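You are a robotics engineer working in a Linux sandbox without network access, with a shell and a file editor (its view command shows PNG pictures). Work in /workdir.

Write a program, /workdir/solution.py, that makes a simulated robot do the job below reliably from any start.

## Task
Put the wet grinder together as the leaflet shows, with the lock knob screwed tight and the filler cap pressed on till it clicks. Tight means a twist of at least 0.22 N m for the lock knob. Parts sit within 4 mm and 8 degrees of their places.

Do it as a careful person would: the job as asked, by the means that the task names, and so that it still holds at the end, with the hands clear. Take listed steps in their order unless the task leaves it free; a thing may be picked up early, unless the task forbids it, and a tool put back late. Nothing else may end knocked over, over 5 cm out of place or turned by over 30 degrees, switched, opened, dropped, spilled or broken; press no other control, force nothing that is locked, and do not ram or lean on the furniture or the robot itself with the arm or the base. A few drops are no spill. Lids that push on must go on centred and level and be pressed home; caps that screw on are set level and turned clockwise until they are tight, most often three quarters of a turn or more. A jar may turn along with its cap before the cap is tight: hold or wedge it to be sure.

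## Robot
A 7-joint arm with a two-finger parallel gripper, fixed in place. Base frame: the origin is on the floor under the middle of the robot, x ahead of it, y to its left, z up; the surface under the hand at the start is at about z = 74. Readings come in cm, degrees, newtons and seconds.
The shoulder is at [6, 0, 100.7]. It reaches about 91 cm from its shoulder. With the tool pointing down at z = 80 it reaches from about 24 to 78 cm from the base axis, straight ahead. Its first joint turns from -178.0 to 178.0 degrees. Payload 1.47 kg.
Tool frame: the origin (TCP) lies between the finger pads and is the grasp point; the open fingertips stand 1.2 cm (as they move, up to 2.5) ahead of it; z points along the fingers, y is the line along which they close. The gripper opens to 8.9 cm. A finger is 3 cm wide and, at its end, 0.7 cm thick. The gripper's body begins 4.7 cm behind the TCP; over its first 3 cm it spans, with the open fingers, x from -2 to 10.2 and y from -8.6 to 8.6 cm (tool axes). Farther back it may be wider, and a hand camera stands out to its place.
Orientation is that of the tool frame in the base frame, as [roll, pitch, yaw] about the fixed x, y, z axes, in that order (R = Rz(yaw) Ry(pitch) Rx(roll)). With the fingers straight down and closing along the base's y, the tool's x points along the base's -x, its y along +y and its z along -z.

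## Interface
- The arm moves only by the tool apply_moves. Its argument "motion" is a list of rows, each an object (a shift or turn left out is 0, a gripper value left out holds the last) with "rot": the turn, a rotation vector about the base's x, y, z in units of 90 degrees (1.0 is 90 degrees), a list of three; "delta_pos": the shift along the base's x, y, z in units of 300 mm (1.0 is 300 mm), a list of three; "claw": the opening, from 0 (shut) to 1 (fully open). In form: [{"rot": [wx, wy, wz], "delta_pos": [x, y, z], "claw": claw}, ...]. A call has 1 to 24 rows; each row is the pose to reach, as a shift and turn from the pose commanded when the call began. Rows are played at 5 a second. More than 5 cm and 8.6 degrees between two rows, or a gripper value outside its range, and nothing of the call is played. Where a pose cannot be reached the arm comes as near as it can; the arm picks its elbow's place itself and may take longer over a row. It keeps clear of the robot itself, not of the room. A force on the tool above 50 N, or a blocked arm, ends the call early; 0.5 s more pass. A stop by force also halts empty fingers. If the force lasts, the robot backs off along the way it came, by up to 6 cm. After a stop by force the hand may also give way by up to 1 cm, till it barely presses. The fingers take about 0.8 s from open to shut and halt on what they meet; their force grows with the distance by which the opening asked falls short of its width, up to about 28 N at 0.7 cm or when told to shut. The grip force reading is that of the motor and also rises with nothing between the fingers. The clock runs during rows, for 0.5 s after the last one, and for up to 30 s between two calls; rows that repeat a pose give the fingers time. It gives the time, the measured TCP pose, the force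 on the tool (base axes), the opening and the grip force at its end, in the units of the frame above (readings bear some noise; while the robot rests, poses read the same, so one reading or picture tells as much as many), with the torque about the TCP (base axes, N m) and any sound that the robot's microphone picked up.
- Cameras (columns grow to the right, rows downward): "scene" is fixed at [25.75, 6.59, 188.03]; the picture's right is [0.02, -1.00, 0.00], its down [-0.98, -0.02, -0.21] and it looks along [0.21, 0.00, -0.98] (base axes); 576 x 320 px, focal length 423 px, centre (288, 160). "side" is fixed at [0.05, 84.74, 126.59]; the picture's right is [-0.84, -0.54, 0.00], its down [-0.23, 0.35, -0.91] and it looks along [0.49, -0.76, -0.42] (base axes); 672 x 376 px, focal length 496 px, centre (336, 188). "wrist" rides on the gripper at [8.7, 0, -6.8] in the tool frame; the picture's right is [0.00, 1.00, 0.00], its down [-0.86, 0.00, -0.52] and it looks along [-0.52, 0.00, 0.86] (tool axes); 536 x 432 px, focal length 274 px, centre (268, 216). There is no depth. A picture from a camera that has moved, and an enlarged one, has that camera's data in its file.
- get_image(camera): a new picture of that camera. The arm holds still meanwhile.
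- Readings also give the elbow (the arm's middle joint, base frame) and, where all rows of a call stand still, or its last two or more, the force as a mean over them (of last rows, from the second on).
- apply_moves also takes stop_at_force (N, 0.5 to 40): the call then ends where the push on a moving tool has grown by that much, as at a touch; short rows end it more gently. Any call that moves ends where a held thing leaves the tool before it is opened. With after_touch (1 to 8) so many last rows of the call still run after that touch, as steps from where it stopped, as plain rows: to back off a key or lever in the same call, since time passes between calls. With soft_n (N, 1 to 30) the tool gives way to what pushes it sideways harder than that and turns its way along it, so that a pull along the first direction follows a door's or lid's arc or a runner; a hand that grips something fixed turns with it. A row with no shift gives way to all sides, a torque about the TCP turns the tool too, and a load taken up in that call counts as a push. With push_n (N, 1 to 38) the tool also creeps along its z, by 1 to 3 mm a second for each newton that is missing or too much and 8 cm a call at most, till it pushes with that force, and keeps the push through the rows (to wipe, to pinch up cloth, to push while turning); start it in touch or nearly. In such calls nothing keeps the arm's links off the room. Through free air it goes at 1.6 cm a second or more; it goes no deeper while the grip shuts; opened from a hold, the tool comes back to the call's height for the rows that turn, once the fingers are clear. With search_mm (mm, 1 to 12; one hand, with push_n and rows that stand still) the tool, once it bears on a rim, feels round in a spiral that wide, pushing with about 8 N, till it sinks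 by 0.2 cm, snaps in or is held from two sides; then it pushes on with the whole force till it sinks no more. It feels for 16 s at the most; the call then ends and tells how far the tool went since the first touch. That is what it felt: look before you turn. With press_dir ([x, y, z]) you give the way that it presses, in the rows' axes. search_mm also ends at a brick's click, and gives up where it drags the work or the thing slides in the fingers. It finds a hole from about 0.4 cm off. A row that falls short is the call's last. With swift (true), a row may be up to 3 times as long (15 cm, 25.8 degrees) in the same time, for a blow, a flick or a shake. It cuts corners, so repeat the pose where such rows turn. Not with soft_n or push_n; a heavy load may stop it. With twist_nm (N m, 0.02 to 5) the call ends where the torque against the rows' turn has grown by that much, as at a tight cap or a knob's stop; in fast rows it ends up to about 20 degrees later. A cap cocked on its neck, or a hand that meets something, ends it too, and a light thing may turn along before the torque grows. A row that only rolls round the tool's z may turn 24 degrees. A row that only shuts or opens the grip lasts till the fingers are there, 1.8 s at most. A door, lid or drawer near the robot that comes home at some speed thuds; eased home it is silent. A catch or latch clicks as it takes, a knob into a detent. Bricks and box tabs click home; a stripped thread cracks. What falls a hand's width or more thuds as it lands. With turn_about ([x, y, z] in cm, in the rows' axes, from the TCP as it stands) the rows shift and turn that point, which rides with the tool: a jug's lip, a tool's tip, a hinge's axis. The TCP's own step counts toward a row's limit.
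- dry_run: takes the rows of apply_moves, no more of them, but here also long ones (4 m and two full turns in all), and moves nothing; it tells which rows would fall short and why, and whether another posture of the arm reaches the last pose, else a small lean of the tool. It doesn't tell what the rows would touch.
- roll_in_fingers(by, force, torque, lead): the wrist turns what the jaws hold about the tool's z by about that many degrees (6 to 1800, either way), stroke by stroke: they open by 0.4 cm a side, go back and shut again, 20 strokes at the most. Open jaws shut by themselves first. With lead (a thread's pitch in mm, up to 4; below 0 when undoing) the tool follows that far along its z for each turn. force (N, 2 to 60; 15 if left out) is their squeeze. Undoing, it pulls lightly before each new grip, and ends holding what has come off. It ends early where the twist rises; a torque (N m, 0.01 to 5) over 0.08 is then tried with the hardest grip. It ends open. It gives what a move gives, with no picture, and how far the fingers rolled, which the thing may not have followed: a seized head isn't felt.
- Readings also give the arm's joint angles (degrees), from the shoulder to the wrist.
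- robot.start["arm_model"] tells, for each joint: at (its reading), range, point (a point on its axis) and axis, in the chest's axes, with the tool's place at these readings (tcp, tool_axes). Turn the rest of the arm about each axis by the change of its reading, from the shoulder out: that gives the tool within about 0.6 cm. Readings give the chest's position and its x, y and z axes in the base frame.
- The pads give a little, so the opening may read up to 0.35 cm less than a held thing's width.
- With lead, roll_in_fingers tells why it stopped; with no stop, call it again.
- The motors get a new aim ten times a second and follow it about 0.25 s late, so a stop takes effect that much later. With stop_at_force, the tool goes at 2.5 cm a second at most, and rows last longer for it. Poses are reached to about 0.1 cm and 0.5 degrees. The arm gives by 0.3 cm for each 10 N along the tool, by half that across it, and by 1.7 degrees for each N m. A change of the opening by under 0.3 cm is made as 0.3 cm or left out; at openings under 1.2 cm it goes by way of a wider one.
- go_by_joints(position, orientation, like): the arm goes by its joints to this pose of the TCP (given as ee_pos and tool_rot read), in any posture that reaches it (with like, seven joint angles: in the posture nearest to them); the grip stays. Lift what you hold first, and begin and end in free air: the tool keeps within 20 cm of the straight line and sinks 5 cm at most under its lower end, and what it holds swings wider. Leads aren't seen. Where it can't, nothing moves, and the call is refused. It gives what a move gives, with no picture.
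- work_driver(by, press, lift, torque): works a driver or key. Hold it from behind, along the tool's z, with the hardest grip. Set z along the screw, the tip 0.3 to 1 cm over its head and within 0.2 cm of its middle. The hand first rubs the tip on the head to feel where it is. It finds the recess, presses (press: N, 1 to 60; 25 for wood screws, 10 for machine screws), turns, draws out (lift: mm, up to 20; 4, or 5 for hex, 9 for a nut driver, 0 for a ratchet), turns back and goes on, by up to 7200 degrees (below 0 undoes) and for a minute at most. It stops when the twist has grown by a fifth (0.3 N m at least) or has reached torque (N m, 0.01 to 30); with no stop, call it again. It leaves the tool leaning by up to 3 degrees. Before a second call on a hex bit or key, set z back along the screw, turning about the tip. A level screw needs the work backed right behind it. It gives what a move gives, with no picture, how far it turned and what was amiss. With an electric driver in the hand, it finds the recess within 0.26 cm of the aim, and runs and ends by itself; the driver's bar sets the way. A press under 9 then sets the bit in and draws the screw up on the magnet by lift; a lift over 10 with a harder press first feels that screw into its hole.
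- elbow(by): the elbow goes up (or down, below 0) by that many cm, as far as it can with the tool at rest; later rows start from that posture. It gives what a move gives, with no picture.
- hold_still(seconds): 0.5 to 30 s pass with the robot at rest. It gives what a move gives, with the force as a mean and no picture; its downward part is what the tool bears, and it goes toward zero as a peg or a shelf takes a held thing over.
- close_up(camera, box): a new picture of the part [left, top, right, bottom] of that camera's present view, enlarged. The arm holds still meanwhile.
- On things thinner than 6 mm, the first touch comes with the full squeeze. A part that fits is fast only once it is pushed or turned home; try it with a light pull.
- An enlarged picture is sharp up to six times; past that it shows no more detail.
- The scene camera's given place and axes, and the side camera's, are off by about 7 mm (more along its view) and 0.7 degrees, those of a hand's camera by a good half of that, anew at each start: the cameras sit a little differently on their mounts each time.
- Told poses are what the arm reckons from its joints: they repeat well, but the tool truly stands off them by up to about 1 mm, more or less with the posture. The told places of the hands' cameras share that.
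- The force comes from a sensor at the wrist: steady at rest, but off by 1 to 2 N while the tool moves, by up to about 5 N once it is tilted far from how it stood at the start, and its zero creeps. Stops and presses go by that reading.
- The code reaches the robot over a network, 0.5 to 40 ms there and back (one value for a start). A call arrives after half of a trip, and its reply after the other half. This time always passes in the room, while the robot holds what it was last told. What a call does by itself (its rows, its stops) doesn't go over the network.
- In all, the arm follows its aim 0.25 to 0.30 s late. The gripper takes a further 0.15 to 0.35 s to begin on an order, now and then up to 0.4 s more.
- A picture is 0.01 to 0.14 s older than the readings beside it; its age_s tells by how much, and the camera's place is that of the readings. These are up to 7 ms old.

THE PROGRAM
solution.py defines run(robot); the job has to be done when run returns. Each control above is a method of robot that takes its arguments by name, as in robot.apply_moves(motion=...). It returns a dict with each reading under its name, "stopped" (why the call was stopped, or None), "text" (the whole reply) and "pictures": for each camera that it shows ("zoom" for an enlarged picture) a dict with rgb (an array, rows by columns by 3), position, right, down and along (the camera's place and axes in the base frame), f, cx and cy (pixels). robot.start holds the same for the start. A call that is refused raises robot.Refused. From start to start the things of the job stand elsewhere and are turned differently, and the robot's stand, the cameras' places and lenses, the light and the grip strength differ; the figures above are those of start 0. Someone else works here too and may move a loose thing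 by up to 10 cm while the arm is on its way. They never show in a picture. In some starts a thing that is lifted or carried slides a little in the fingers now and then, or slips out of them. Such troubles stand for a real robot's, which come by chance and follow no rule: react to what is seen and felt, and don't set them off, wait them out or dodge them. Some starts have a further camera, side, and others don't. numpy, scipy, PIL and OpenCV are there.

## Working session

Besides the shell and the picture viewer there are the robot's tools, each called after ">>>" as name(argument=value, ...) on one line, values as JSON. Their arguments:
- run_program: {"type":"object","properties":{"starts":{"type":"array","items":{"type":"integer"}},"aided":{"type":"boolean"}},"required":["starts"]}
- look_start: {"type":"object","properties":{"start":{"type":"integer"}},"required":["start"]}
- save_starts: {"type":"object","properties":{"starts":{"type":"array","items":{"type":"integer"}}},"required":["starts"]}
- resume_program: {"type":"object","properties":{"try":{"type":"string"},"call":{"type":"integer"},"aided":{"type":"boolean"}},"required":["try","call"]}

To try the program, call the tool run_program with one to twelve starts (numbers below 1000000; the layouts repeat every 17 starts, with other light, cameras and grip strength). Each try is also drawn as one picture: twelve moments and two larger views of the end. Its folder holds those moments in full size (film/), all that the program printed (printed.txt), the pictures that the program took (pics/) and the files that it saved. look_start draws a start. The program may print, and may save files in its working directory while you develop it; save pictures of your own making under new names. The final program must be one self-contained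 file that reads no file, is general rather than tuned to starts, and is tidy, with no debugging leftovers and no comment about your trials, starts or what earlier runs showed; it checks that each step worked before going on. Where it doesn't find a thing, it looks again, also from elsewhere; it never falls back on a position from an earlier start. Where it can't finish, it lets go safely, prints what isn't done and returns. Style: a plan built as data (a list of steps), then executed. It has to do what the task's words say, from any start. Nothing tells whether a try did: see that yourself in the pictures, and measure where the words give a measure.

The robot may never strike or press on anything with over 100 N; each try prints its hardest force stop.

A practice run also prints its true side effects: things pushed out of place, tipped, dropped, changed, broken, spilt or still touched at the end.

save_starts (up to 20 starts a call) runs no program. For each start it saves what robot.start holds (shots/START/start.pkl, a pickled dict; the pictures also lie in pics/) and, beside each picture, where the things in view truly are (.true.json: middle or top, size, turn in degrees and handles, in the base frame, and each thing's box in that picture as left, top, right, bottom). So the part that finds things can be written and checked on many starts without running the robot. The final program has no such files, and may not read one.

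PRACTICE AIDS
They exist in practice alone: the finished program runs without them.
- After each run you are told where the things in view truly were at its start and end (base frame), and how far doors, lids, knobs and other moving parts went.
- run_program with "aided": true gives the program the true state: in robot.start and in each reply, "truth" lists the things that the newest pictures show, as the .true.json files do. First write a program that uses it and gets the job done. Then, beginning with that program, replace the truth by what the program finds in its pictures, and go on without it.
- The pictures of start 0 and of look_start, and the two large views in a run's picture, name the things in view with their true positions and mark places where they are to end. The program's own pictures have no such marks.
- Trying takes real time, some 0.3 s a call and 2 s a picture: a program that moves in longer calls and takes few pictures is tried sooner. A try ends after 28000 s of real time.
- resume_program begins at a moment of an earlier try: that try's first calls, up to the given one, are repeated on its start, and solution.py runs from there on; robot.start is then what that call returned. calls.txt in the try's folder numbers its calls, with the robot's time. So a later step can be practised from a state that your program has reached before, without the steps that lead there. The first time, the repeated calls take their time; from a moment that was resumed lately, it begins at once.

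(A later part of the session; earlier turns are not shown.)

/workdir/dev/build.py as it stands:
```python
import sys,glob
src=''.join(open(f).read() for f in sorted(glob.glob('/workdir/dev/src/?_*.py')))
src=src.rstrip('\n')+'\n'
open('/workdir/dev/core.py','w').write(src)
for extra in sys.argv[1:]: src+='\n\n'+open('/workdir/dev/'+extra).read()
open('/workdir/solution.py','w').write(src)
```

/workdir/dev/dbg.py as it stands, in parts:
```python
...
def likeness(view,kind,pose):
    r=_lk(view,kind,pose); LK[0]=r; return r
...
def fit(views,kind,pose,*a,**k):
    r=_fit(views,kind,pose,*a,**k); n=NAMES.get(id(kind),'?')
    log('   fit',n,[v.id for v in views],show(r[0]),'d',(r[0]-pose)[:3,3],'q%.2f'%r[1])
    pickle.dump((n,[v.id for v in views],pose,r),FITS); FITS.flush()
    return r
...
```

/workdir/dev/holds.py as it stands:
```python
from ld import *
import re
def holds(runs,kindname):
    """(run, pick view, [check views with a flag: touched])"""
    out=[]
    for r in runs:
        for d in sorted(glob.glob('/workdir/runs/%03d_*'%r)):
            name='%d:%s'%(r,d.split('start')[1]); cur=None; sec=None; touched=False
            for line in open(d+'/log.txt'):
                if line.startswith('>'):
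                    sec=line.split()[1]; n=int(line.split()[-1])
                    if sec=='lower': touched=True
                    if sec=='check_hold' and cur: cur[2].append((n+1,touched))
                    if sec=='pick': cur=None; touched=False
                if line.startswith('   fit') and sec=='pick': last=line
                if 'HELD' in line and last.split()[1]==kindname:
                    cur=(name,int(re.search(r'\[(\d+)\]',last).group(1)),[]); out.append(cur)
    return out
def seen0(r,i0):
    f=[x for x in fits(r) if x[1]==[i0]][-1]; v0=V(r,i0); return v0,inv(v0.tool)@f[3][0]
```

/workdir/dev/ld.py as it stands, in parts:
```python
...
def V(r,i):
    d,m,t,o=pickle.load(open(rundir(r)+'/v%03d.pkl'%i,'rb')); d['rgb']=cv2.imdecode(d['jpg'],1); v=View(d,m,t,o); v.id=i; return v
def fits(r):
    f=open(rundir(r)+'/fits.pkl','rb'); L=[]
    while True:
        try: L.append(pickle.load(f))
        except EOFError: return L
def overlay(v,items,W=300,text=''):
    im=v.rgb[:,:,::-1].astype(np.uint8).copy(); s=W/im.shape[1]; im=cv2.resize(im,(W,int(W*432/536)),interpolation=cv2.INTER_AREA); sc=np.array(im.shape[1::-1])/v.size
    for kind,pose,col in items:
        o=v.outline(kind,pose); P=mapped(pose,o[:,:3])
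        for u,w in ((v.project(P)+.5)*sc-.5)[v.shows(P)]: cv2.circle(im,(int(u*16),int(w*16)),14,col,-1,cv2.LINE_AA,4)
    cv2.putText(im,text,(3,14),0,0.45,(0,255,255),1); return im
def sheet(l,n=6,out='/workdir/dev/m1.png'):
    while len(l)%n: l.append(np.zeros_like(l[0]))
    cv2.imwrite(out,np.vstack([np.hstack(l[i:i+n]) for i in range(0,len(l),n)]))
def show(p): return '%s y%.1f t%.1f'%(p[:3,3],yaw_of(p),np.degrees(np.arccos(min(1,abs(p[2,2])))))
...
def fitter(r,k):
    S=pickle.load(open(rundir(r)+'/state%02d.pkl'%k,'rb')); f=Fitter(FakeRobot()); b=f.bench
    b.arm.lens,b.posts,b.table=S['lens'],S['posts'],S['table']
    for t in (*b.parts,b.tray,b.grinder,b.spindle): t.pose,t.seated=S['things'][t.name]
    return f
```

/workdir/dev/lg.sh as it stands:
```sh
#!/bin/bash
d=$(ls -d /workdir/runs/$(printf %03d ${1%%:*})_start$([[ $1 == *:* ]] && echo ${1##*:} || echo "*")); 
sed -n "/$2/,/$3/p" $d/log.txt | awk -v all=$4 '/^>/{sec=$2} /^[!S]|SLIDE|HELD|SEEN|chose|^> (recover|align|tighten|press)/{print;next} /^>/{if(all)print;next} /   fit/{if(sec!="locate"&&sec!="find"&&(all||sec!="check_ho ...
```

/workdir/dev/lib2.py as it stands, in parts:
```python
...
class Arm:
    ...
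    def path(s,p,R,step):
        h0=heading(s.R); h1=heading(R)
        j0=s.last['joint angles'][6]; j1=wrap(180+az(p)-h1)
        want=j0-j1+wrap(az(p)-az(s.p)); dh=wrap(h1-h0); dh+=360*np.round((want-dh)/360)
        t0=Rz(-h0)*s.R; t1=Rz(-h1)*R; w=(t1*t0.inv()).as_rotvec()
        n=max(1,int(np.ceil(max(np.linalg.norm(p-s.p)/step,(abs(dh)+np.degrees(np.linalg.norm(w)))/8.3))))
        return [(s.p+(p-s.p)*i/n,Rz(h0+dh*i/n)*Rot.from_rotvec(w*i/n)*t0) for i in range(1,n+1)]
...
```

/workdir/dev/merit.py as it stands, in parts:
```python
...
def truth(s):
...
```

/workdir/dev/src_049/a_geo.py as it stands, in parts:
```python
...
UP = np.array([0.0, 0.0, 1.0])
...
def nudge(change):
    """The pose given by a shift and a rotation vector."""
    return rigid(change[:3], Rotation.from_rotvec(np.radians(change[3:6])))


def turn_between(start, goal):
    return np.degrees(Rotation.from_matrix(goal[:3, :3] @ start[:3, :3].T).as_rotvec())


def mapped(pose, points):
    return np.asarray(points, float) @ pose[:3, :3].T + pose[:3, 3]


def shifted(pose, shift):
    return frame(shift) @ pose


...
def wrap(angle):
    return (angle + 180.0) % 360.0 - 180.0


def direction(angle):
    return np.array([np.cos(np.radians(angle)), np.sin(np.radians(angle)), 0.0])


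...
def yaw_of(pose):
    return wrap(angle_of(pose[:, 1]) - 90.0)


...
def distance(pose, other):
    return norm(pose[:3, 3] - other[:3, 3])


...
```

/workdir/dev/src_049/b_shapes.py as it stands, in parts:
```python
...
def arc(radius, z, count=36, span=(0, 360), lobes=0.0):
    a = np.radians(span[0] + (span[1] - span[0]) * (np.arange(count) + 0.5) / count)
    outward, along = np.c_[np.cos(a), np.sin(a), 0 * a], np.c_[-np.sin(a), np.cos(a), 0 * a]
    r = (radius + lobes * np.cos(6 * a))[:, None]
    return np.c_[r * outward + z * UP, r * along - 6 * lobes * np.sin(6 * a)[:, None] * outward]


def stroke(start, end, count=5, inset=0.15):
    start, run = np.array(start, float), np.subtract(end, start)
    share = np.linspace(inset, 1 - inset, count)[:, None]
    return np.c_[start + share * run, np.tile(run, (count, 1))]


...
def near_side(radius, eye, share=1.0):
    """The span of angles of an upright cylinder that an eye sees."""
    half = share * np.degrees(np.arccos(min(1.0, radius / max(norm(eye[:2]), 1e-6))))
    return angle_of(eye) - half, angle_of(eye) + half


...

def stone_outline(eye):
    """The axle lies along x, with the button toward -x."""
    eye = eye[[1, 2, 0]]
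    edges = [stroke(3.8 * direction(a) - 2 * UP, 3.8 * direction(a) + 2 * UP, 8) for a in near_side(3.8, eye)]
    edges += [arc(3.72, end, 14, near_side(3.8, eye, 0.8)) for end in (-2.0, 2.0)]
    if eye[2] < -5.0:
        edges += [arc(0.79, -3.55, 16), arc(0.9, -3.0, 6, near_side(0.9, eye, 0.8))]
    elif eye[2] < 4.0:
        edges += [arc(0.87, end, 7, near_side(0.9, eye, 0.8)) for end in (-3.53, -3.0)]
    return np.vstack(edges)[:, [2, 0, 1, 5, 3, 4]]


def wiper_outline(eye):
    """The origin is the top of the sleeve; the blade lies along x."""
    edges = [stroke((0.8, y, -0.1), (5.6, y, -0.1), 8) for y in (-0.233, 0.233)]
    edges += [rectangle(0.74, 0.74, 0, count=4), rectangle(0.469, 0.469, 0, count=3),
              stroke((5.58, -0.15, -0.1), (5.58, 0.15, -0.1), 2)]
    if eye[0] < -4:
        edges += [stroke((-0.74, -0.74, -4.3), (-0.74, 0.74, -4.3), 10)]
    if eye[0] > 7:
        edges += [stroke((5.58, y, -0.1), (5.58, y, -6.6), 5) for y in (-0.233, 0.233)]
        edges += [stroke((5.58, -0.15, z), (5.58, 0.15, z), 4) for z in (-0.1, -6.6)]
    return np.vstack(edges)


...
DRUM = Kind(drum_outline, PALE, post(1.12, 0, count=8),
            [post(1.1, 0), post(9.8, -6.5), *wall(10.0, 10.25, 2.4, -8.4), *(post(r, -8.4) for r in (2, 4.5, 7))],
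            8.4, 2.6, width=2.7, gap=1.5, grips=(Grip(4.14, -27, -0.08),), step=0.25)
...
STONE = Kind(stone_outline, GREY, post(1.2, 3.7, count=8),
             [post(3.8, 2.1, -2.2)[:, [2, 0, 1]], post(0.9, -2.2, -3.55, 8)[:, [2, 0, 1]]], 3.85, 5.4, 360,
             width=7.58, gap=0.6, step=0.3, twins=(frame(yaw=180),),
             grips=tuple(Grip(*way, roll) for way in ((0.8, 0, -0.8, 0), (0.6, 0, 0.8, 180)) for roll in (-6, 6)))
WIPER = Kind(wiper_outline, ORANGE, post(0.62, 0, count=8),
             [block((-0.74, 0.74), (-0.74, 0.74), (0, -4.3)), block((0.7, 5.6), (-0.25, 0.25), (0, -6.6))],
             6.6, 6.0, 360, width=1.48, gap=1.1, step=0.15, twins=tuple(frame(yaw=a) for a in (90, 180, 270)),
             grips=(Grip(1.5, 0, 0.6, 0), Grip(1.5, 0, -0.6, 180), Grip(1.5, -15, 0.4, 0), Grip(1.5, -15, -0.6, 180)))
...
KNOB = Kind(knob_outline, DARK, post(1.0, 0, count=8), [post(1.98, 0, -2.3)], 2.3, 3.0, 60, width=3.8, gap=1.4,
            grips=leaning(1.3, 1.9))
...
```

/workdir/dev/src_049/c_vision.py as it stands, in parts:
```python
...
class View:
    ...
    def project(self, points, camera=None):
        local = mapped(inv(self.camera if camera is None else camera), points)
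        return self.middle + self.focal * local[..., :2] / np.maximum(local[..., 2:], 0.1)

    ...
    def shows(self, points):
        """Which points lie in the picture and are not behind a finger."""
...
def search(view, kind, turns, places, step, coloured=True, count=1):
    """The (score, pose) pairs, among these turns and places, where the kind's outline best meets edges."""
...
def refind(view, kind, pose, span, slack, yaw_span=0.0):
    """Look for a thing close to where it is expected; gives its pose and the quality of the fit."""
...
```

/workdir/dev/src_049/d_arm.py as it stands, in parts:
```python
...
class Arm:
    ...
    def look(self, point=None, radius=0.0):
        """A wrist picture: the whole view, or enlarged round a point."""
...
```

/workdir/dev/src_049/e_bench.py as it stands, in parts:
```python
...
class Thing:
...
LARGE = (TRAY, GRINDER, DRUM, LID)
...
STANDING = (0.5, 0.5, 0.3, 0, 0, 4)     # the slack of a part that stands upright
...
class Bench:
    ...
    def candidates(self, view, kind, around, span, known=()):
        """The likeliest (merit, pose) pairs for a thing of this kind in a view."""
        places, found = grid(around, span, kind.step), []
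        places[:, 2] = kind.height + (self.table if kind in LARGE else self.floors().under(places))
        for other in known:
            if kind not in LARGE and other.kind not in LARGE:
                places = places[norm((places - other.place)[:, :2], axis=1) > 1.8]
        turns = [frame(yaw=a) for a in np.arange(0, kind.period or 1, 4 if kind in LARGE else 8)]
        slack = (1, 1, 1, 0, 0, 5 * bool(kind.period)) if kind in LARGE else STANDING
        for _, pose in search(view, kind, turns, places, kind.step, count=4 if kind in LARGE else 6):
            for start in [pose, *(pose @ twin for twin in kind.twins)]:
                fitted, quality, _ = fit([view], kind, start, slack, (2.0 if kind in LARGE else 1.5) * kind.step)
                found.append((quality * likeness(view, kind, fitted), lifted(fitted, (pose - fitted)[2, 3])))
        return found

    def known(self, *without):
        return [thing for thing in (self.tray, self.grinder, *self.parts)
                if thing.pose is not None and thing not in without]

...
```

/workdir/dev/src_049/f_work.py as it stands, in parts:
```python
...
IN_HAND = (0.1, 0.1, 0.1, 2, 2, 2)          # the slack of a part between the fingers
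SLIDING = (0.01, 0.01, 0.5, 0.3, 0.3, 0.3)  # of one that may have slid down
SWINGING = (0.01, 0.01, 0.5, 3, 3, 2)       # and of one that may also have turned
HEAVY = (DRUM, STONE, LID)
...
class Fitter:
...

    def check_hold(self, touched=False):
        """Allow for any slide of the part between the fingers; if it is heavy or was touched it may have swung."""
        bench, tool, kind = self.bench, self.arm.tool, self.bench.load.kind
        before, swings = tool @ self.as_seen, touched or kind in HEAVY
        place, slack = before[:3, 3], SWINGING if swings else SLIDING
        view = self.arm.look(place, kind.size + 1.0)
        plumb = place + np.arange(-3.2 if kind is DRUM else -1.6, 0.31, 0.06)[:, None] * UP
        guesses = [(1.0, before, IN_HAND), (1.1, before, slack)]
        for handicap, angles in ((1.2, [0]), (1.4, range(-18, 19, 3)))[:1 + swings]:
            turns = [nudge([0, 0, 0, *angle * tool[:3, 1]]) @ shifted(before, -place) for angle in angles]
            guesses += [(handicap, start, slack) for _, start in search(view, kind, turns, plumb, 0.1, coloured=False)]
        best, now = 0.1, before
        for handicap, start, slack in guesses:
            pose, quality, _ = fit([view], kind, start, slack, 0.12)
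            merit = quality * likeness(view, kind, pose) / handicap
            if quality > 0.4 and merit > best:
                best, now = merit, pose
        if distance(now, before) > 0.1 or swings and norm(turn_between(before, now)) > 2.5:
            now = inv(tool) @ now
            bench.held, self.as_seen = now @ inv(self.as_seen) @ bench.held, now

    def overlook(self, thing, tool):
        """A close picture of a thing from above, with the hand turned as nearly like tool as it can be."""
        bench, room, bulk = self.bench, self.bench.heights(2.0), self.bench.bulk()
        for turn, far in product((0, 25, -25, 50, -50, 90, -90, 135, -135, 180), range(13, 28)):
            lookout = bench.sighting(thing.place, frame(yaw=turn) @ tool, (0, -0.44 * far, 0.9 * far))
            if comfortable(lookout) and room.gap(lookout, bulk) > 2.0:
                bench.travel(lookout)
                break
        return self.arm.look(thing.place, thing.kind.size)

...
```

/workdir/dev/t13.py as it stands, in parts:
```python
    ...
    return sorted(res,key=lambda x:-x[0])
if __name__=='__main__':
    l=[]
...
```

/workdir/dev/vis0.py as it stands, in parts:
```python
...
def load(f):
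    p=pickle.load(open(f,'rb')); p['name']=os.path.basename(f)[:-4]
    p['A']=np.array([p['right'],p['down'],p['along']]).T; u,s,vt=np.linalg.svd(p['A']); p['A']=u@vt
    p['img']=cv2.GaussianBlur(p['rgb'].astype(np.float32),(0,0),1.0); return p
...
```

```bash
cd /workdir/dev; python - <<'E'
import re
p='src/b_shapes.py'; s=open(p).read()
s=s.replace("""    edges += [arc(3.72, end, 14, near_side(3.8, eye, 0.8)) for end in (-2.0, 2.0)]
""","""    edges += [arc(3.74, end, 40) if eye[2] / end > 2.5 else arc(3.72, end, 14, near_side(3.8, eye, 0.8))
              for end in (-2.0, 2.0)]
""")
open(p,'w').write(s)
p='src/f_work.py'; s=open(p).read()
a=s.index("    def check_hold"); b=s.index("    def overlook")
s=s[:a]+'''    def check_hold(self, touched=False):
        """Allow for any slide of the part between the fingers: the simplest motion that explains the picture."""
        bench, tool, kind = self.bench, self.arm.tool, self.bench.load.kind
        before, swings = tool @ self.as_seen, touched or kind in (*HEAVY, WIPER)
        place = before[:3, 3]
        view = self.arm.look(place, kind.size + 1.0)
        plumb = place + np.arange(-3.2 if kind is DRUM else -1.6, 0.31, 0.06)[:, None] * UP
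        plane = (plumb[:, None] + np.arange(-0.6, 0.61, 0.06)[:, None] * tool[:3, 0]).reshape(-1, 3)
        motions = [(1.2, [0], plumb, SLIDING), (1.4, range(-24, 25, 2), plane, SWINGING)]
        guesses = [(1.0, before, IN_HAND), (1.1, before, SLIDING)]
        for handicap, angles, places, slack in motions[:1 + swings]:
            turns = [nudge([0, 0, 0, *angle * tool[:3, 1]]) @ shifted(before, -place) for angle in angles]
            guesses += [(handicap, start, slack) for _, start in search(view, kind, turns, places, 0.08, False)]
        best, now = 0.1, before
        for handicap, start, slack in guesses:
            pose, quality, _ = fit([view], kind, start, slack, 0.12)
            merit = quality * likeness(view, kind, pose) / handicap
            if quality > 0.4 and merit > best:
                best, now = merit, pose
        if distance(now, before) > 0.1 or swings and norm(turn_between(before, now)) > 2.5:
            now = inv(tool) @ now
            bench.held, self.as_seen = now @ inv(self.as_seen) @ bench.held, now

'''+s[b:]
s=s.replace("SWINGING = (0.01, 0.01, 0.5, 3, 3, 2)       # and of one that may also have turned","SWINGING = (0.1, 0.1, 0.3, 3, 3, 2)         # and of one that may have moved any way")
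open(p,'w').write(s)
E
python build.py dbg.py
cat > t15.py <<'E'
from holds import *
import types
def replay(r,i0,ch,kind,touch=False):
    v0,rel=seen0(r,i0)
    if kind in (STONE,WIPER): rel=inv(v0.tool)@fit([v0],kind,v0.tool@rel,IN_HAND,0.1)[0]
    f=Fitter.__new__(Fitter); f.bench=types.SimpleNamespace(load=Thing('',kind),held=rel); f.as_seen=rel; s=''; out=[]
    for i,touched in ch:
        if touched and not touch: break
        v=V(r,i); f.arm=types.SimpleNamespace(tool=v.tool,look=lambda *a:v); old=f.as_seen; f.check_hold(touched)
        if f.as_seen is not old:
            s+=' | %d%s %s %s'%(i,'T'*touched,(f.as_seen-old)[:3,3],turn_between(old,f.as_seen).round(1)); out.append((v,v.tool@f.as_seen,'%s/%d'%(r,i)))
    return s,out
if __name__=='__main__':
  runs=[int(x) for x in sys.argv[1].split(',')]; l=[]
  for kn in sys.argv[2:]:
    H=holds(runs,kn); print(kn,len(H))
    for r,i0,ch in H:
        s,out=replay(r,i0,ch,getattr(core,kn),os.environ.get('T'))
        if s: print('  ',r,i0,s,flush=True); l+=[overlay(v,[(getattr(core,kn),p,(0,255,0))],375,t) for v,p,t in out]
  sheet(l[:16],4)
E
time python t15.py 48,49 STONE WIPER DRUM LID
```

```text
STONE 47
   49:40 55  | 57 [-0.28  0.    0.3 ] [ 0.  2. -0.]
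   49:40 89  | 91 [-0.33 -0.    0.22] [-0.   1.6  0. ]
   49:41 46  | 49 [-0.09  0.01  0.22] [-0.   1.6 -0.2]
   49:41 54  | 56 [-0.33 -0.01  0.32] [ 0.   1.2 -0. ]
   49:46 58  | 60 [-0.23  0.    0.2 ] [ 0.   1.5 -0.4]
WIPER 45
   48:30 66  | 68 [ 0.15 -0.03  0.57] [-0.1 -2.2  0.2]
   49:31 73  | 75 [-0.5   0.01  0.12] [-0.1  8.8  0.3]
   49:41 69  | 71 [-0.02  0.03  0.01] [0.2 2.6 0.4]
   49:46 66  | 68 [0.04 0.03 0.1 ] [-0.  -4.  -0.2]
DRUM 24
   48:22 23  | 24 [-0.8   0.01  1.31] [-0.3 -0.5 -0.1] | 25 [ 0.   -0.    0.12] [-0.1  1.2 -0. ]
   48:25 27  | 28 [-0.31 -0.    0.62] [0. 0. 0.]
   48:26 25  | 27 [-0.14 -0.    0.28] [-0.  0. -0.]
   48:29 24  | 25 [0.09 0.03 0.14] [0. 0. 0.]
   48:30 28  | 29 [-0.05  0.    0.09] [ 0. -0.  0.]
   48:33 32  | 33 [-0.53 -0.01  1.04] [0. 0. 0.] | 34 [-0.05 -0.    0.11] [0.1 1.4 0.1]
   49:31 27  | 29 [-0.26  0.02  0.48] [ 0.1 -0.7  0. ]
   49:34 25  | 26 [0.11 0.04 0.11] [ 0.  -0.6  0. ]
   49:37 25  | 26 [0.11 0.03 0.11] [ 0.1 -0.5  0. ]
   49:40 31  | 32 [-0.2  -0.01  0.4 ] [ 0. -0.  0.]
   49:46 26  | 27 [-0.09 -0.    0.18] [0. 0. 0.]
   49:47 33  | 34 [-0.22  0.04  0.44] [ 0.  -1.9  0. ]
   49:53 32  | 33 [-0.18  0.01  0.36] [-0. -0. -0.]
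LID 24
   48:26 100  | 102 [-0.2  -0.01  0.7 ] [-0.7 -0.5 -0.1]
real	1m28.583s
user	1m23.332s
sys	0m5.217s
```

```bash
cd /workdir/dev; T=1 python t15.py 48,49 DRUM RING HOLDER WASHER PLATE SPRING KNOB CAP | cut -c1-260
```

```text
DRUM 24
   48:22 23  | 24 [-0.8   0.01  1.31] [-0.3 -0.5 -0.1] | 25 [ 0.   -0.    0.12] [-0.1  1.2 -0. ]
   48:25 27  | 28 [-0.31 -0.    0.62] [0. 0. 0.]
   48:26 25  | 27 [-0.14 -0.    0.28] [-0.  0. -0.]
   48:29 24  | 25 [0.09 0.03 0.14] [0. 0. 0.]
   48:30 28  | 29 [-0.05  0.    0.09] [ 0. -0.  0.]
   48:33 32  | 33 [-0.53 -0.01  1.04] [0. 0. 0.] | 34 [-0.05 -0.    0.11] [0.1 1.4 0.1]
   49:31 27  | 29 [-0.26  0.02  0.48] [ 0.1 -0.7  0. ]
   49:34 25  | 26 [0.11 0.04 0.11] [ 0.  -0.6  0. ]
   49:37 25  | 26 [0.11 0.03 0.11] [ 0.1 -0.5  0. ] | 28T [-0.37 -0.    0.7 ] [ 0. -0.  0.]
   49:40 31  | 32 [-0.2  -0.01  0.4 ] [ 0. -0.  0.] | 34T [-0.47  0.01  0.79] [-0.3 -0.2 -0.2]
   49:42 32  | 35T [-0.45  0.    0.88] [-0. -0. -0.]
   49:46 26  | 27 [-0.09 -0.    0.18] [0. 0. 0.]
   49:47 33  | 34 [-0.22  0.04  0.44] [ 0.  -1.9  0. ] | 36T [ 0.06 -0.06  0.1 ] [-0.2  0.2 -0.1]
   49:53 32  | 33 [-0.18  0.01  0.36] [-0. -0. -0.]
RING 30
HOLDER 23
WASHER 23
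PLATE 23
   48:26 77  | 79 [-0.    0.    0.38] [0. 0. 0.]
SPRING 22
   48:26 84  | 86 [-0.   -0.   -0.18] [ 0. -0.  0.]
   49:34 85  | 87 [-0.    0.   -0.21] [ 0. -0. -0.]
KNOB 21
CAP 19
```

```bash
cd /workdir/dev; cat merit.py; grep -n "fit STONE" ../runs/049_start21/log.txt | awk '{print $4}' | uniq -c | tr '\n' ' '; ./lg.sh 49:21 "STEP 0" "STEP 1" | head -40
```

```text
from ld import *
import json,collections
N={'wet grinder':'GRINDER','drive ring':'RING','grinder drum':'DRUM','nylon washer':'WASHER','roller holder':'HOLDER','roller stone':'STONE','batter wiper':'WIPER','pressure plate':'PLATE','steel spring':'SPRING','drum lid':'LID','lock knob':'KNOB','filler cap':'CAP','teal tray':'TRAY'}
def truth(s):
    T={}
    for f in glob.glob('/workdir/shots/%d/pics/*.true.json'%(s%17)):
        for t in json.load(open(f))['things']:
            if t['name'] in N: T[(t['name'],tuple(t['centre']))]=t
    R=collections.defaultdict(list)
    for t in T.values():
        k=N[t['name']]; c=np.array(t['centre']); a=t['yaw']
        if k=='GRINDER': a+=90; c=c-4.9*direction(a)
        if k=='STONE': c=c+.65*direction(a)
        if k=='WIPER': a+=90; c=c-2.42*direction(a)
        R[k].append((c,a))
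    return R
if __name__=='__main__':
  out=collections.defaultdict(lambda:([],[]))
  for r in sys.argv[1:]:
    s=int(rundir(r).split('start')[1]); T=truth(s)
    for n,ids,p0,(p,q,m) in fits(r):
        if n in T and len(ids)==1:
            v=V(r,ids[0]); l=likeness(v,getattr(core,n),p); ok=any(norm((p[:3,3]-c)[:2])<1.5 for c,a in T[n])
            out[n][not ok].append((round(q*l,2),round(q,2),round(float(l),2)))
  for n,(a,b) in out.items(): print(n,'TRUE',[tuple(map(float,x)) for x in sorted(set(a))[:4]],'FALSE',[tuple(map(float,x)) for x in sorted(set(b))[::-1][:3]])
     12 [13]       1 [22]       2 [43]       2 [51]       2 [52]       1 [53]       1 [52,       1 [54]       4 [56]       4 [57]       1 [58]       1 [59]       1 [60]       2 [61]       1 [62]       1 [61,       1 [63]       4 [65]       4 [66]       1 [67] STEP 0 place drive ring robot
 chose inf 0.0 Grip(depth=0.8,pitch=39,offset=1.15,heading=0.0,roll=0.0) -132.0
 chose 1.29 126.0 Grip(depth=0.95,pitch=0.0,offset=0.0,heading=0.0,roll=0.0) 138.0
 fit RING [18] [62.14 34.35 75.72] y126.0 t0.0 d [-0.01 0.01 -0.03] q1.00
 fit RING [17,18] [62.1 34.4 75.63] y126.2 t0.0 d [ 0.01 0. -0.12] q0.97
 96.6 2 [62.1,34.4,76.94] [179.8,-0.2,-53.9] F [-0.1,0.1,-0.2] M [0.0,-0.02,0.01] w 5.33 27.8
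 fit RING [19] [62.12 34.38 75.63] y126.1 t0.3 d [ 0.03 -0.01 0.01] q0.97
 HELD drive ring pick [-0. 0. 1.31] seen-held (([ 0.03,-0.01,-0.01]),([0.02,0.22,0. ]))
 110.8 5 {sf: 4.0} [39.91,31.15,84.05] [180.0,-0.2,-0.4] F [0.0,-0.1,0.6] M [-0.02,0.02,0.0] w 5.33 27.8 stopped in row 4: FORCE
 fit RING [21] [39.93 31.16 82.74] y179.5 t0.1 d [ 0.09 -0.01 0.13] q1.00
 SEEN True lk 0.53
 chose 0.57 24.0 Grip(depth=0.8,pitch=39,offset=1.15,heading=0.0,roll=0.0) -132.0
 fit RING [24] [39.97 31.18 82.73] y-156.5 t0.0 d [-0.07 -0.06 -0.03] q0.90
 fit RING [23,24] [39.93 31.17 82.7 ] y-156.8 t0.0 d [ 0.01 -0.01 -0.05] q0.91
 137.5 2 [40.42,31.38,84.38] [179.8,39.0,23.1] F [-0.4,0.8,-0.5] M [-0.13,0.01,0.09] w 5.35 28.0
 fit RING [25] [39.91 31.17 82.71] y-156.8 t0.2 d [-0.03 0. 0.01] q0.94
 HELD drive ring pick [0.64 0. 1.64] seen-held (([-0.03,-0.01, 0.01]),([ 0.08,-0.14,-0.06]))
 fit STUD [26] [35.24 36.37 97.31] y41.5 t0.0 d [-0.02 0.01 -0. ] q0.97
 155.6 24 {sf: 4.0} [35.25,36.84,95.82] [-180.0,38.9,89.5] F [-0.2,-0.1,0.8] M [0.11,-0.03,0.04] w 5.35 27.5 
 161.0 24 {sf: 4.0} [35.28,36.8,90.96] [-180.0,38.9,89.5] F [-0.2,0.3,0.9] M [0.12,-0.04,0.05] w 5.35 27.3 
 166.4 24 {sf: 4.0} [35.26,36.83,86.17] [-180.0,38.9,89.5] F [-0.2,0.1,0.9] M [0.12,-0.03,0.05] w 5.35 27.4 
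 169.2 12 {sf: 4.0} [35.28,36.86,84.37] [-180.0,38.9,89.4] F [-0.1,-0.1,1.7] M [0.13,-0.06,0.05] w 5.35 27.5 stopped in row 12: FORCE
 fit RING [28] [35.25 36.27 82.65] y-90.5 t0.1 d [0.01 0.08 0.04] q0.74
 SEEN True lk 0.38
STEP 1 place drum robot
```

```bash
cd /workdir/dev; cat > t16.py <<'E'
from merit import *
import dataclasses
def old(eye):
    eye = eye[[1, 2, 0]]
    edges = [stroke(3.8 * direction(a) - 2 * UP, 3.8 * direction(a) + 2 * UP, 8) for a in near_side(3.8, eye)]
    edges += [arc(3.72, end, 14, near_side(3.8, eye, 0.8)) for end in (-2.0, 2.0)]
    if eye[2] < -5.0:
        edges += [arc(0.79, -3.55, 16), arc(0.9, -3.0, 6, near_side(0.9, eye, 0.8))]
    elif eye[2] < 4.0:
        edges += [arc(0.87, end, 7, near_side(0.9, eye, 0.8)) for end in (-3.53, -3.0)]
    return np.vstack(edges)[:, [2, 0, 1, 5, 3, 4]]
O=dataclasses.replace(STONE,outline=old)
for run in sys.argv[1:]:
  for d in sorted(glob.glob('/workdir/runs/%03d_*'%int(run))):
    s=int(d.split('start')[1]); r='%s:%d'%(run,s); T=truth(s)['STONE']
    i=[x for x in fits(r) if x[0]=='STONE'][0][1][0]; v=V(r,i); b=fitter(r,0).bench; line=r
    for K in (O,STONE):
        C=b.candidates(v,K,b.tray.place,27,[t for t in b.known() if t.kind in LARGE])
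        good=lambda p,c,a: norm((p[:3,3]-c)[:2])<1.0
        t=[max([m for m,p in C if good(p,c,a) and abs(wrap(yaw_of(p)-a))<20] or [0]) for c,a in T]
        w=[max([m for m,p in C if good(p,c,a) and abs(wrap(yaw_of(p)-a))>20] or [0]) for c,a in T]
        f=max([m for m,p in C if all(norm((p[:3,3]-c)[:2])>1.8 for c,a in T)] or [0])
        line+='  true %s flip %s false %.2f |'%(np.round(t,2),np.round(w,2),f)
    print(line,flush=True)
E
python t16.py 48 49
```

```text
48:21  true [0 0] flip [0 0] false 0.11 |  true [0 0] flip [0 0] false 0.08 |
48:22  true [0.33 0.26] flip [0.17 0.19] false 0.14 |  true [0.33 0.21] flip [0.17 0.14] false 0.14 |
48:25  true [0.33 0.24] flip [0.19 0.22] false 0.14 |  true [0.33 0.24] flip [0.19 0.22] false 0.08 |
48:26  true [0.32 0.19] flip [0.18 0.19] false 0.15 |  true [0.32 0.19] flip [0.18 0.19] false 0.11 |
48:27  true [0.15 0.38] flip [0.08 0.26] false 0.15 |  true [0.15 0.31] flip [0.08 0.19] false 0.10 |Traceback (most recent call last):
  File "/workdir/dev/t16.py", line 16, in <module>
    i=[x for x in fits(r) if x[0]=='STONE'][0][1][0]; v=V(r,i); b=fitter(r,0).bench; line=r
                                                                  ~~~~~~^^^^^
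  File "/workdir/dev/ld.py", line 28, in fitter
    S=pickle.load(open(rundir(r)+'/state%02d.pkl'%k,'rb')); f=Fitter(FakeRobot()); b=f.bench
                  ~~~~^^^^^^^^^^^^^^^^^^^^^^^^^^^^^^^^^^^
FileNotFoundError: [Errno 2] No such file or directory: '/workdir/runs/048_start28/state00.pkl'
```

```bash
cd /workdir/dev; cat > t17.py <<'E'
from ld import *
l=[]
for r in sys.argv[1:]:
    i=[x for x in fits(r) if x[0]=='STONE'][0][1][0]; v=V(r,i); f=fitter(r,0)
    S=[t for t in f.bench.parts if t.kind is STONE]
    im=overlay(v,[(STONE,t.pose,(0,255,0)) for t in S],1072,r); sc=1072/v.size[0]
    for t in S:
        c=(v.project(t.place)*sc).astype(int); im2=cv2.copyMakeBorder(im,200,200,200,200,0); l.append(cv2.resize(im2[c[1]+50:c[1]+350,c[0]+50:c[0]+350],(375,375)))
        print(r,i,show(t.pose),'l %.2f'%likeness(v,STONE,t.pose),'q %.2f'%fit([v],STONE,t.pose,STANDING,0.45)[1],mapped(inv(t.pose),v.camera[:3,3]))
sheet(l,4)
E
python t17.py 48:21 48:26 48:27 48:25
```

```text
48:21 13 [46.46 16.73 78.57] y-44.4 t0.0 l 0.00 q 0.00 [ 4.06 28.58 29.41]
48:21 13 [52.81 10.02 78.22] y-43.3 t0.0 l 0.00 q 0.00 [-4.6  29.03 29.76]
48:26 13 [ 38.94 -24.01  78.17] y-91.9 t0.0 l 0.30 q 0.67 [-4.92 16.05 29.75]
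48:26 13 [ 39.55 -14.61  78.19] y-89.5 t0.0 l 0.24 q 0.82 [ 5.16 15.56 29.73]
48:27 12 [  7.55 -41.2   78.24] y-136.1 t0.0 l 0.36 q 0.87 [-5.05 15.01 29.77]
48:27 12 [ 14.13 -34.7   78.23] y-134.5 t0.0 l 0.35 q 0.91 [ 4.61 15.01 29.77]
48:25 16 [44.94 11.9  78.22] y-49.8 t0.0 l 0.32 q 0.80 [-5.04 14.4  29.71]
48:25 16 [38.8  18.79 78.22] y-48.4 t0.0 l 0.38 q 0.86 [ 4.55 14.53 29.7 ]
```

View /workdir/dev/m1.png

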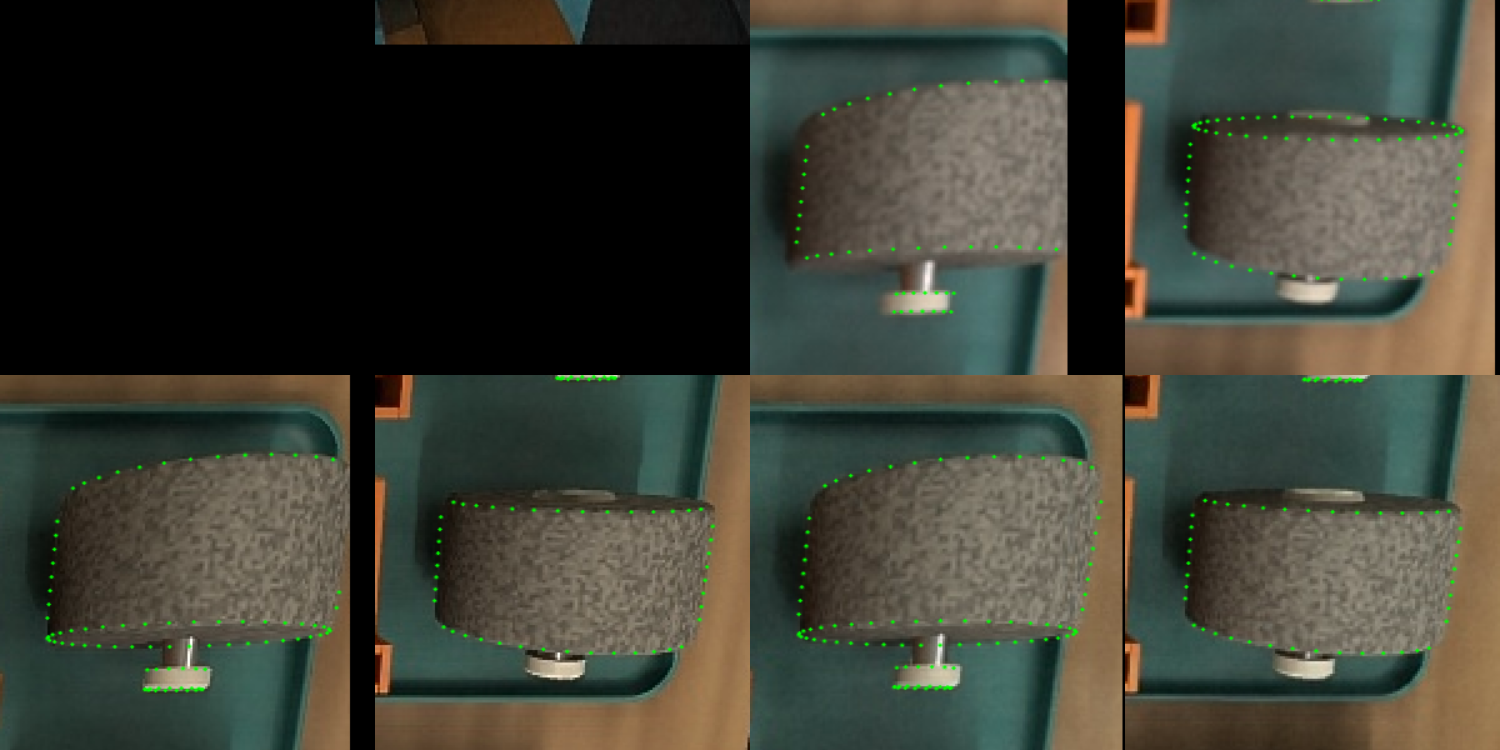

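```bash
cd /workdir/dev; python - <<'E'
p='src/b_shapes.py'; s=open(p).read()
a=s.index("def stone_outline"); b=s.index("def wiper_outline")
s=s[:a]+'''def barrel(radius, low, high, eye, count):
    """The silhouette of an upright cylinder, and the whole rim of an end that is well in view."""
    left, right = near_side(radius, eye)
    edges = [stroke(radius * direction(a) + low * UP, radius * direction(a) + high * UP, int(2.5 * (high - low)) + 1)
             for a in (left, right)]
    for end, beyond in ((low, low - eye[2]), (high, eye[2] - high)):
        if beyond > 0:
            edges.append(arc(radius - 0.06, end, count, (right, left + 360)))
        if not 0 < beyond < 0.3 * norm(eye[:2]):
            edges.append(arc(radius - 0.07, end, count, near_side(radius, eye, 0.85)))
    return edges


def stone_outline(eye):
    """The axle lies along x, with the button toward -x."""
    eye = eye[[1, 2, 0]]
    edges = barrel(3.8, -2.0, 2.0, eye, 16)
    if eye[2] < 0.38 * norm(eye[:2]) - 3.3:
        edges += barrel(0.9, -3.55, -3.0, eye, 8)
    return np.vstack(edges)[:, [2, 0, 1, 5, 3, 4]]


'''+s[b:]
open(p,'w').write(s)
p='t16.py'; s=open(p).read()
s=s.replace("T=truth(s)['STONE']","T=truth(s)['STONE']\n    if not os.path.exists(d+'/state00.pkl'): continue")
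s=s.replace("i=[x for x in fits(r) if x[0]=='STONE'][0][1][0]; v=V(r,i); b=fitter(r,0).bench; line=r","b=fitter(r,0).bench; line=r; i=[x for x in fits(r) if x[0]=='STONE' and norm(x[3][0][:2,3]-T[0][0][:2])<2][0][1][0]; v=V(r,i)")
open(p,'w').write(s)
E
python build.py dbg.py; python t16.py 48 49
```

```text
48:21  true [0 0] flip [0 0] false 0.20 |  true [0 0] flip [0 0] false 0.15 |
48:22  true [0.33 0.26] flip [0.17 0.19] false 0.14 |  true [0.23 0.18] flip [0.13 0.09] false 0.11 |
48:25  true [0.33 0.24] flip [0.19 0.22] false 0.14 |  true [0.35 0.29] flip [0.17 0.19] false 0.10 |
48:26  true [0.35 0.18] flip [0.2  0.27] false 0.22 |  true [0.3  0.29] flip [0.18 0.2 ] false 0.21 |
48:27  true [0.15 0.38] flip [0.08 0.26] false 0.15 |  true [0.37 0.33] flip [0.18 0.15] false 0.11 |
48:29  true [0.31 0.27] flip [0.18 0.21] false 0.13 |  true [0.23 0.24] flip [0.11 0.16] false 0.11 |
48:30  true [0.2  0.23] flip [0.11 0.25] false 0.10 |  true [0.11 0.2 ] flip [0.06 0.09] false 0.10 |
48:31  true [0.19 0.16] flip [0.08 0.14] false 0.15 |  true [0.25 0.14] flip [0.13 0.14] false 0.12 |
48:32  true [0.33 0.31] flip [0.19 0.21] false 0.16 |  true [0.31 0.25] flip [0.12 0.18] false 0.11 |
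48:33  true [0.33 0.33] flip [0.19 0.19] false 0.16 |  true [0.13 0.22] flip [0.04 0.09] false 0.11 |
48:36  true [0.28 0.28] flip [0.18 0.18] false 0.10 |  true [0.34 0.31] flip [0.15 0.1 ] false 0.16 |
49:21  true [0.38 0.33] flip [0.22 0.28] false 0.19 |  true [0.34 0.35] flip [0.19 0.23] false 0.24 |
49:28  true [0.36 0.29] flip [0.21 0.25] false 0.16 |  true [0.35 0.11] flip [0.17 0.12] false 0.13 |
49:31  true [0.15 0.16] flip [0.2  0.19] false 0.12 |  true [0.  0.3] flip [0.   0.17] false 0.13 |
49:34  true [0.23 0.31] flip [0.15 0.21] false 0.11 |  true [0.36 0.36] flip [0.19 0.22] false 0.08 |
49:35  true [0.27 0.  ] flip [0.15 0.  ] false 0.14 |  true [0.38 0.  ] flip [0.14 0.1 ] false 0.11 |
49:37  true [0.38 0.12] flip [0.24 0.1 ] false 0.13 |  true [0.   0.27] flip [0.   0.22] false 0.11 |
49:40  true [0.34 0.17] flip [0.2  0.18] false 0.16 |  true [0.08 0.3 ] flip [0.05 0.2 ] false 0.15 |
49:41  true [0.47 0.32] flip [0.27 0.29] false 0.15 |  true [0.17 0.32] flip [0.07 0.25] false 0.13 |
49:42  true [0.39 0.  ] flip [0.21 0.  ] false 0.16 |  true [0.23 0.  ] flip [0.13 0.11] false 0.12 |
49:46  true [0.37 0.23] flip [0.17 0.14] false 0.17 |  true [0.35 0.26] flip [0.18 0.18] false 0.13 |
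49:47  true [0.36 0.17] flip [0.21 0.16] false 0.13 |  true [0 0] flip [0 0] false 0.14 |
49:53  true [0.35 0.29] flip [0.2  0.24] false 0.14 |  true [0.3  0.27] flip [0.15 0.16] false 0.12 |
```

```bash
cd /workdir/dev; python - <<'E'
p='src/e_bench.py'; s=open(p).read()
old="""                fitted, quality, _ = fit([view], kind, start, slack, (2.0 if kind in LARGE else 1.5) * kind.step)
"""
new="""                fitted, quality = (fit([view], kind, start, slack, 2.0 * kind.step)[:2] if kind in LARGE
                                   else refind(view, kind, start, 5.0 * kind.step, slack, 9))
"""
assert old in s
s=s.replace(old,new); open(p,'w').write(s)
E
python build.py dbg.py; time python t16.py 48 49
```

```text
48:21  true [0.31 0.  ] flip [0.17 0.  ] false 0.17 |  true [0.37 0.  ] flip [0.16 0.  ] false 0.17 |
48:22  true [0.33 0.22] flip [0.17 0.2 ] false 0.13 |  true [0.21 0.3 ] flip [0.   0.09] false 0.15 |
48:25  true [0.33 0.29] flip [0.18 0.19] false 0.16 |  true [0.33 0.29] flip [0.   0.19] false 0.11 |
48:26  true [0.33 0.21] flip [0.2  0.19] false 0.18 |  true [0.29 0.29] flip [0.15 0.21] false 0.17 |
48:27  true [0.36 0.37] flip [0.   0.24] false 0.15 |  true [0.35 0.33] flip [0.   0.17] false 0.12 |
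48:29  true [0.28 0.21] flip [0.18 0.18] false 0.12 |  true [0.25 0.23] flip [0.   0.16] false 0.11 |
48:30  true [0.39 0.22] flip [0.17 0.22] false 0.14 |  true [0.26 0.22] flip [0.16 0.08] false 0.12 |
48:31  true [0.31 0.21] flip [0.19 0.19] false 0.16 |  true [0.38 0.3 ] flip [0.18 0.2 ] false 0.10 |
48:32  true [0.27 0.32] flip [0.   0.24] false 0.15 |  true [0.3  0.25] flip [0.16 0.18] false 0.13 |
48:33  true [0.29 0.29] flip [0.17 0.  ] false 0.16 |  true [0.36 0.3 ] flip [0.   0.15] false 0.14 |
48:36  true [0.29 0.22] flip [0.18 0.18] false 0.15 |  true [0.33 0.28] flip [0.   0.15] false 0.15 |
49:21  true [0.35 0.33] flip [0.   0.25] false 0.20 |  true [0.35 0.36] flip [0.   0.23] false 0.23 |
49:28  true [0.36 0.28] flip [0.21 0.24] false 0.16 |  true [0.35 0.24] flip [0.   0.17] false 0.13 |
49:31  true [0.33 0.24] flip [0.2  0.25] false 0.15 |  true [0.31 0.3 ] flip [0.15 0.18] false 0.14 |
49:34  true [0.25 0.29] flip [0.   0.29] false 0.13 |  true [0.35 0.34] flip [0.14 0.22] false 0.12 |
49:35  true [0.26 0.  ] flip [0 0] false 0.14 |  true [0.34 0.  ] flip [0.  0.1] false 0.11 |
49:37  true [0.4  0.34] flip [0.23 0.27] false 0.16 |  true [0.15 0.28] flip [0.   0.21] false 0.15 |
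49:40  true [0.36 0.25] flip [0.   0.26] false 0.16 |  true [0.32 0.3 ] flip [0.  0.2] false 0.14 |
49:41  true [0.47 0.3 ] flip [0.27 0.25] false 0.17 |  true [0.4  0.31] flip [0.22 0.25] false 0.17 |
49:42  true [0.39 0.  ] flip [0.21 0.  ] false 0.17 |  true [0.36 0.  ] flip [0.  0.1] false 0.15 |
49:46  true [0.32 0.26] flip [0.   0.23] false 0.17 |  true [0.33 0.26] flip [0.   0.18] false 0.13 |
49:47  true [0.31 0.34] flip [0.19 0.26] false 0.15 |  true [0 0] flip [0 0] false 0.16 |
49:53  true [0.35 0.28] flip [0.   0.24] false 0.14 |  true [0.34 0.27] flip [0.   0.17] false 0.15 |
real	2m16.133s
user	2m10.651s
sys	0m3.983s
```

```bash
cd /workdir/dev; cat > t18.py <<'E'
from merit import *
import time
tot=collections.defaultdict(list)
for run in sys.argv[1:]:
  for d in sorted(glob.glob('/workdir/runs/%03d_*'%int(run))):
    s=int(d.split('start')[1]); r='%s:%d'%(run,s)
    if not os.path.exists(d+'/state00.pkl'): continue
    b=fitter(r,0).bench; F=fits(r); line=r; t0=time.time()
    for group,i in (([t for t in b.known() if t.kind not in LARGE],[x for x in F if x[0]=='KNOB'][0][1][0]),([t for t in b.known() if t.kind in LARGE],2)):
      v=V(r,i); large=group[0].kind in LARGE
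      for K in dict.fromkeys(t.kind for t in group):
        T=[t.pose for t in group if t.kind is K]; name=[t.name for t in group if t.kind is K][0].split()[-1]
        C=b.candidates(v,K,(b.tray.place+b.grinder.place)/2 if large else b.tray.place,58 if large else 27,[t for t in b.known() if t.kind in LARGE])
        tol=2.5 if large else 0.9
        ok=lambda p,t: norm((p-t)[:2,3])<tol and (not K.period or K is KNOB or abs((yaw_of(p)-yaw_of(t)+K.period/2)%K.period-K.period/2)<12)
        tr=[max([m for m,p in C if ok(p,t)] or [0]) for t in T if v.shows(t[None,:3,3])[0]]
        f=max([m for m,p in C if all(norm((p-t.pose)[:2,3])>2.5 for t in group if t.kind is K)] or [0])
        for t in tr: tot[name].append((round(float(t),2),round(float(f),2),r))
for n,L in tot.items(): print(n,len(L),'med %.2f'%np.median([x[0] for x in L]),'low',sorted(L)[:3],'false',sorted(x[1] for x in L)[-3:])
E
time python t18.py 48 49 > /tmp/old.txt; cat /tmp/old.txt
```

```text
ring 23 med 0.46 low [(0.41, 0.08, '49:31'), (0.42, 0.07, '48:29'), (0.43, 0.07, '48:26')] false [0.1, 0.12, 0.23]
washer 23 med 0.77 low [(0.66, 0.26, '48:26'), (0.68, 0.23, '48:29'), (0.69, 0.21, '49:40')] false [0.27, 0.27, 0.28]
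holder 23 med 0.77 low [(0.63, 0.04, '48:29'), (0.66, 0.09, '49:40'), (0.69, 0.08, '48:30')] false [0.09, 0.11, 0.13]
plate 23 med 0.65 low [(0.49, 0.06, '48:29'), (0.5, 0.06, '48:26'), (0.52, 0.07, '49:40')] false [0.1, 0.1, 0.12]
spring 23 med 0.48 low [(0.37, 0.52, '48:29'), (0.37, 0.53, '49:46'), (0.4, 0.55, '49:31')] false [0.55, 0.55, 0.56]
knob 23 med 0.30 low [(0.26, 0.09, '49:47'), (0.28, 0.09, '48:26'), (0.28, 0.11, '49:46')] false [0.13, 0.13, 0.14]
cap 23 med 0.56 low [(0.49, 0.04, '49:47'), (0.5, 0.03, '48:29'), (0.52, 0.01, '48:22')] false [0.07, 0.07, 0.11]
tray 22 med 0.42 low [(0.0, 0.3, '49:28'), (0.0, 0.36, '49:21'), (0.33, 0.07, '48:29')] false [0.32, 0.36, 0.47]
grinder 22 med 0.38 low [(0.0, 0.16, '48:36'), (0.08, 0.05, '48:26'), (0.09, 0.02, '48:32')] false [0.18, 0.18, 0.2]
drum 17 med 0.74 low [(0.55, 0.22, '49:40'), (0.59, 0.2, '48:29'), (0.64, 0.27, '48:30')] false [0.3, 0.3, 0.3]
lid 15 med 0.61 low [(0.32, 0.2, '49:40'), (0.45, 0.19, '48:29'), (0.53, 0.19, '49:21')] false [0.2, 0.21, 0.22]
stone 44 med 0.30 low [(0.0, 0.11, '49:35'), (0.0, 0.12, '49:34'), (0.0, 0.12, '49:34')] false [0.15, 0.23, 0.23]
wiper 44 med 0.70 low [(0.57, 0.08, '48:29'), (0.61, 0.08, '49:42'), (0.61, 0.09, '48:36')] false [0.13, 0.13, 0.13]
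real	5m57.289s
user	5m57.204s
sys	0m20.444s
```

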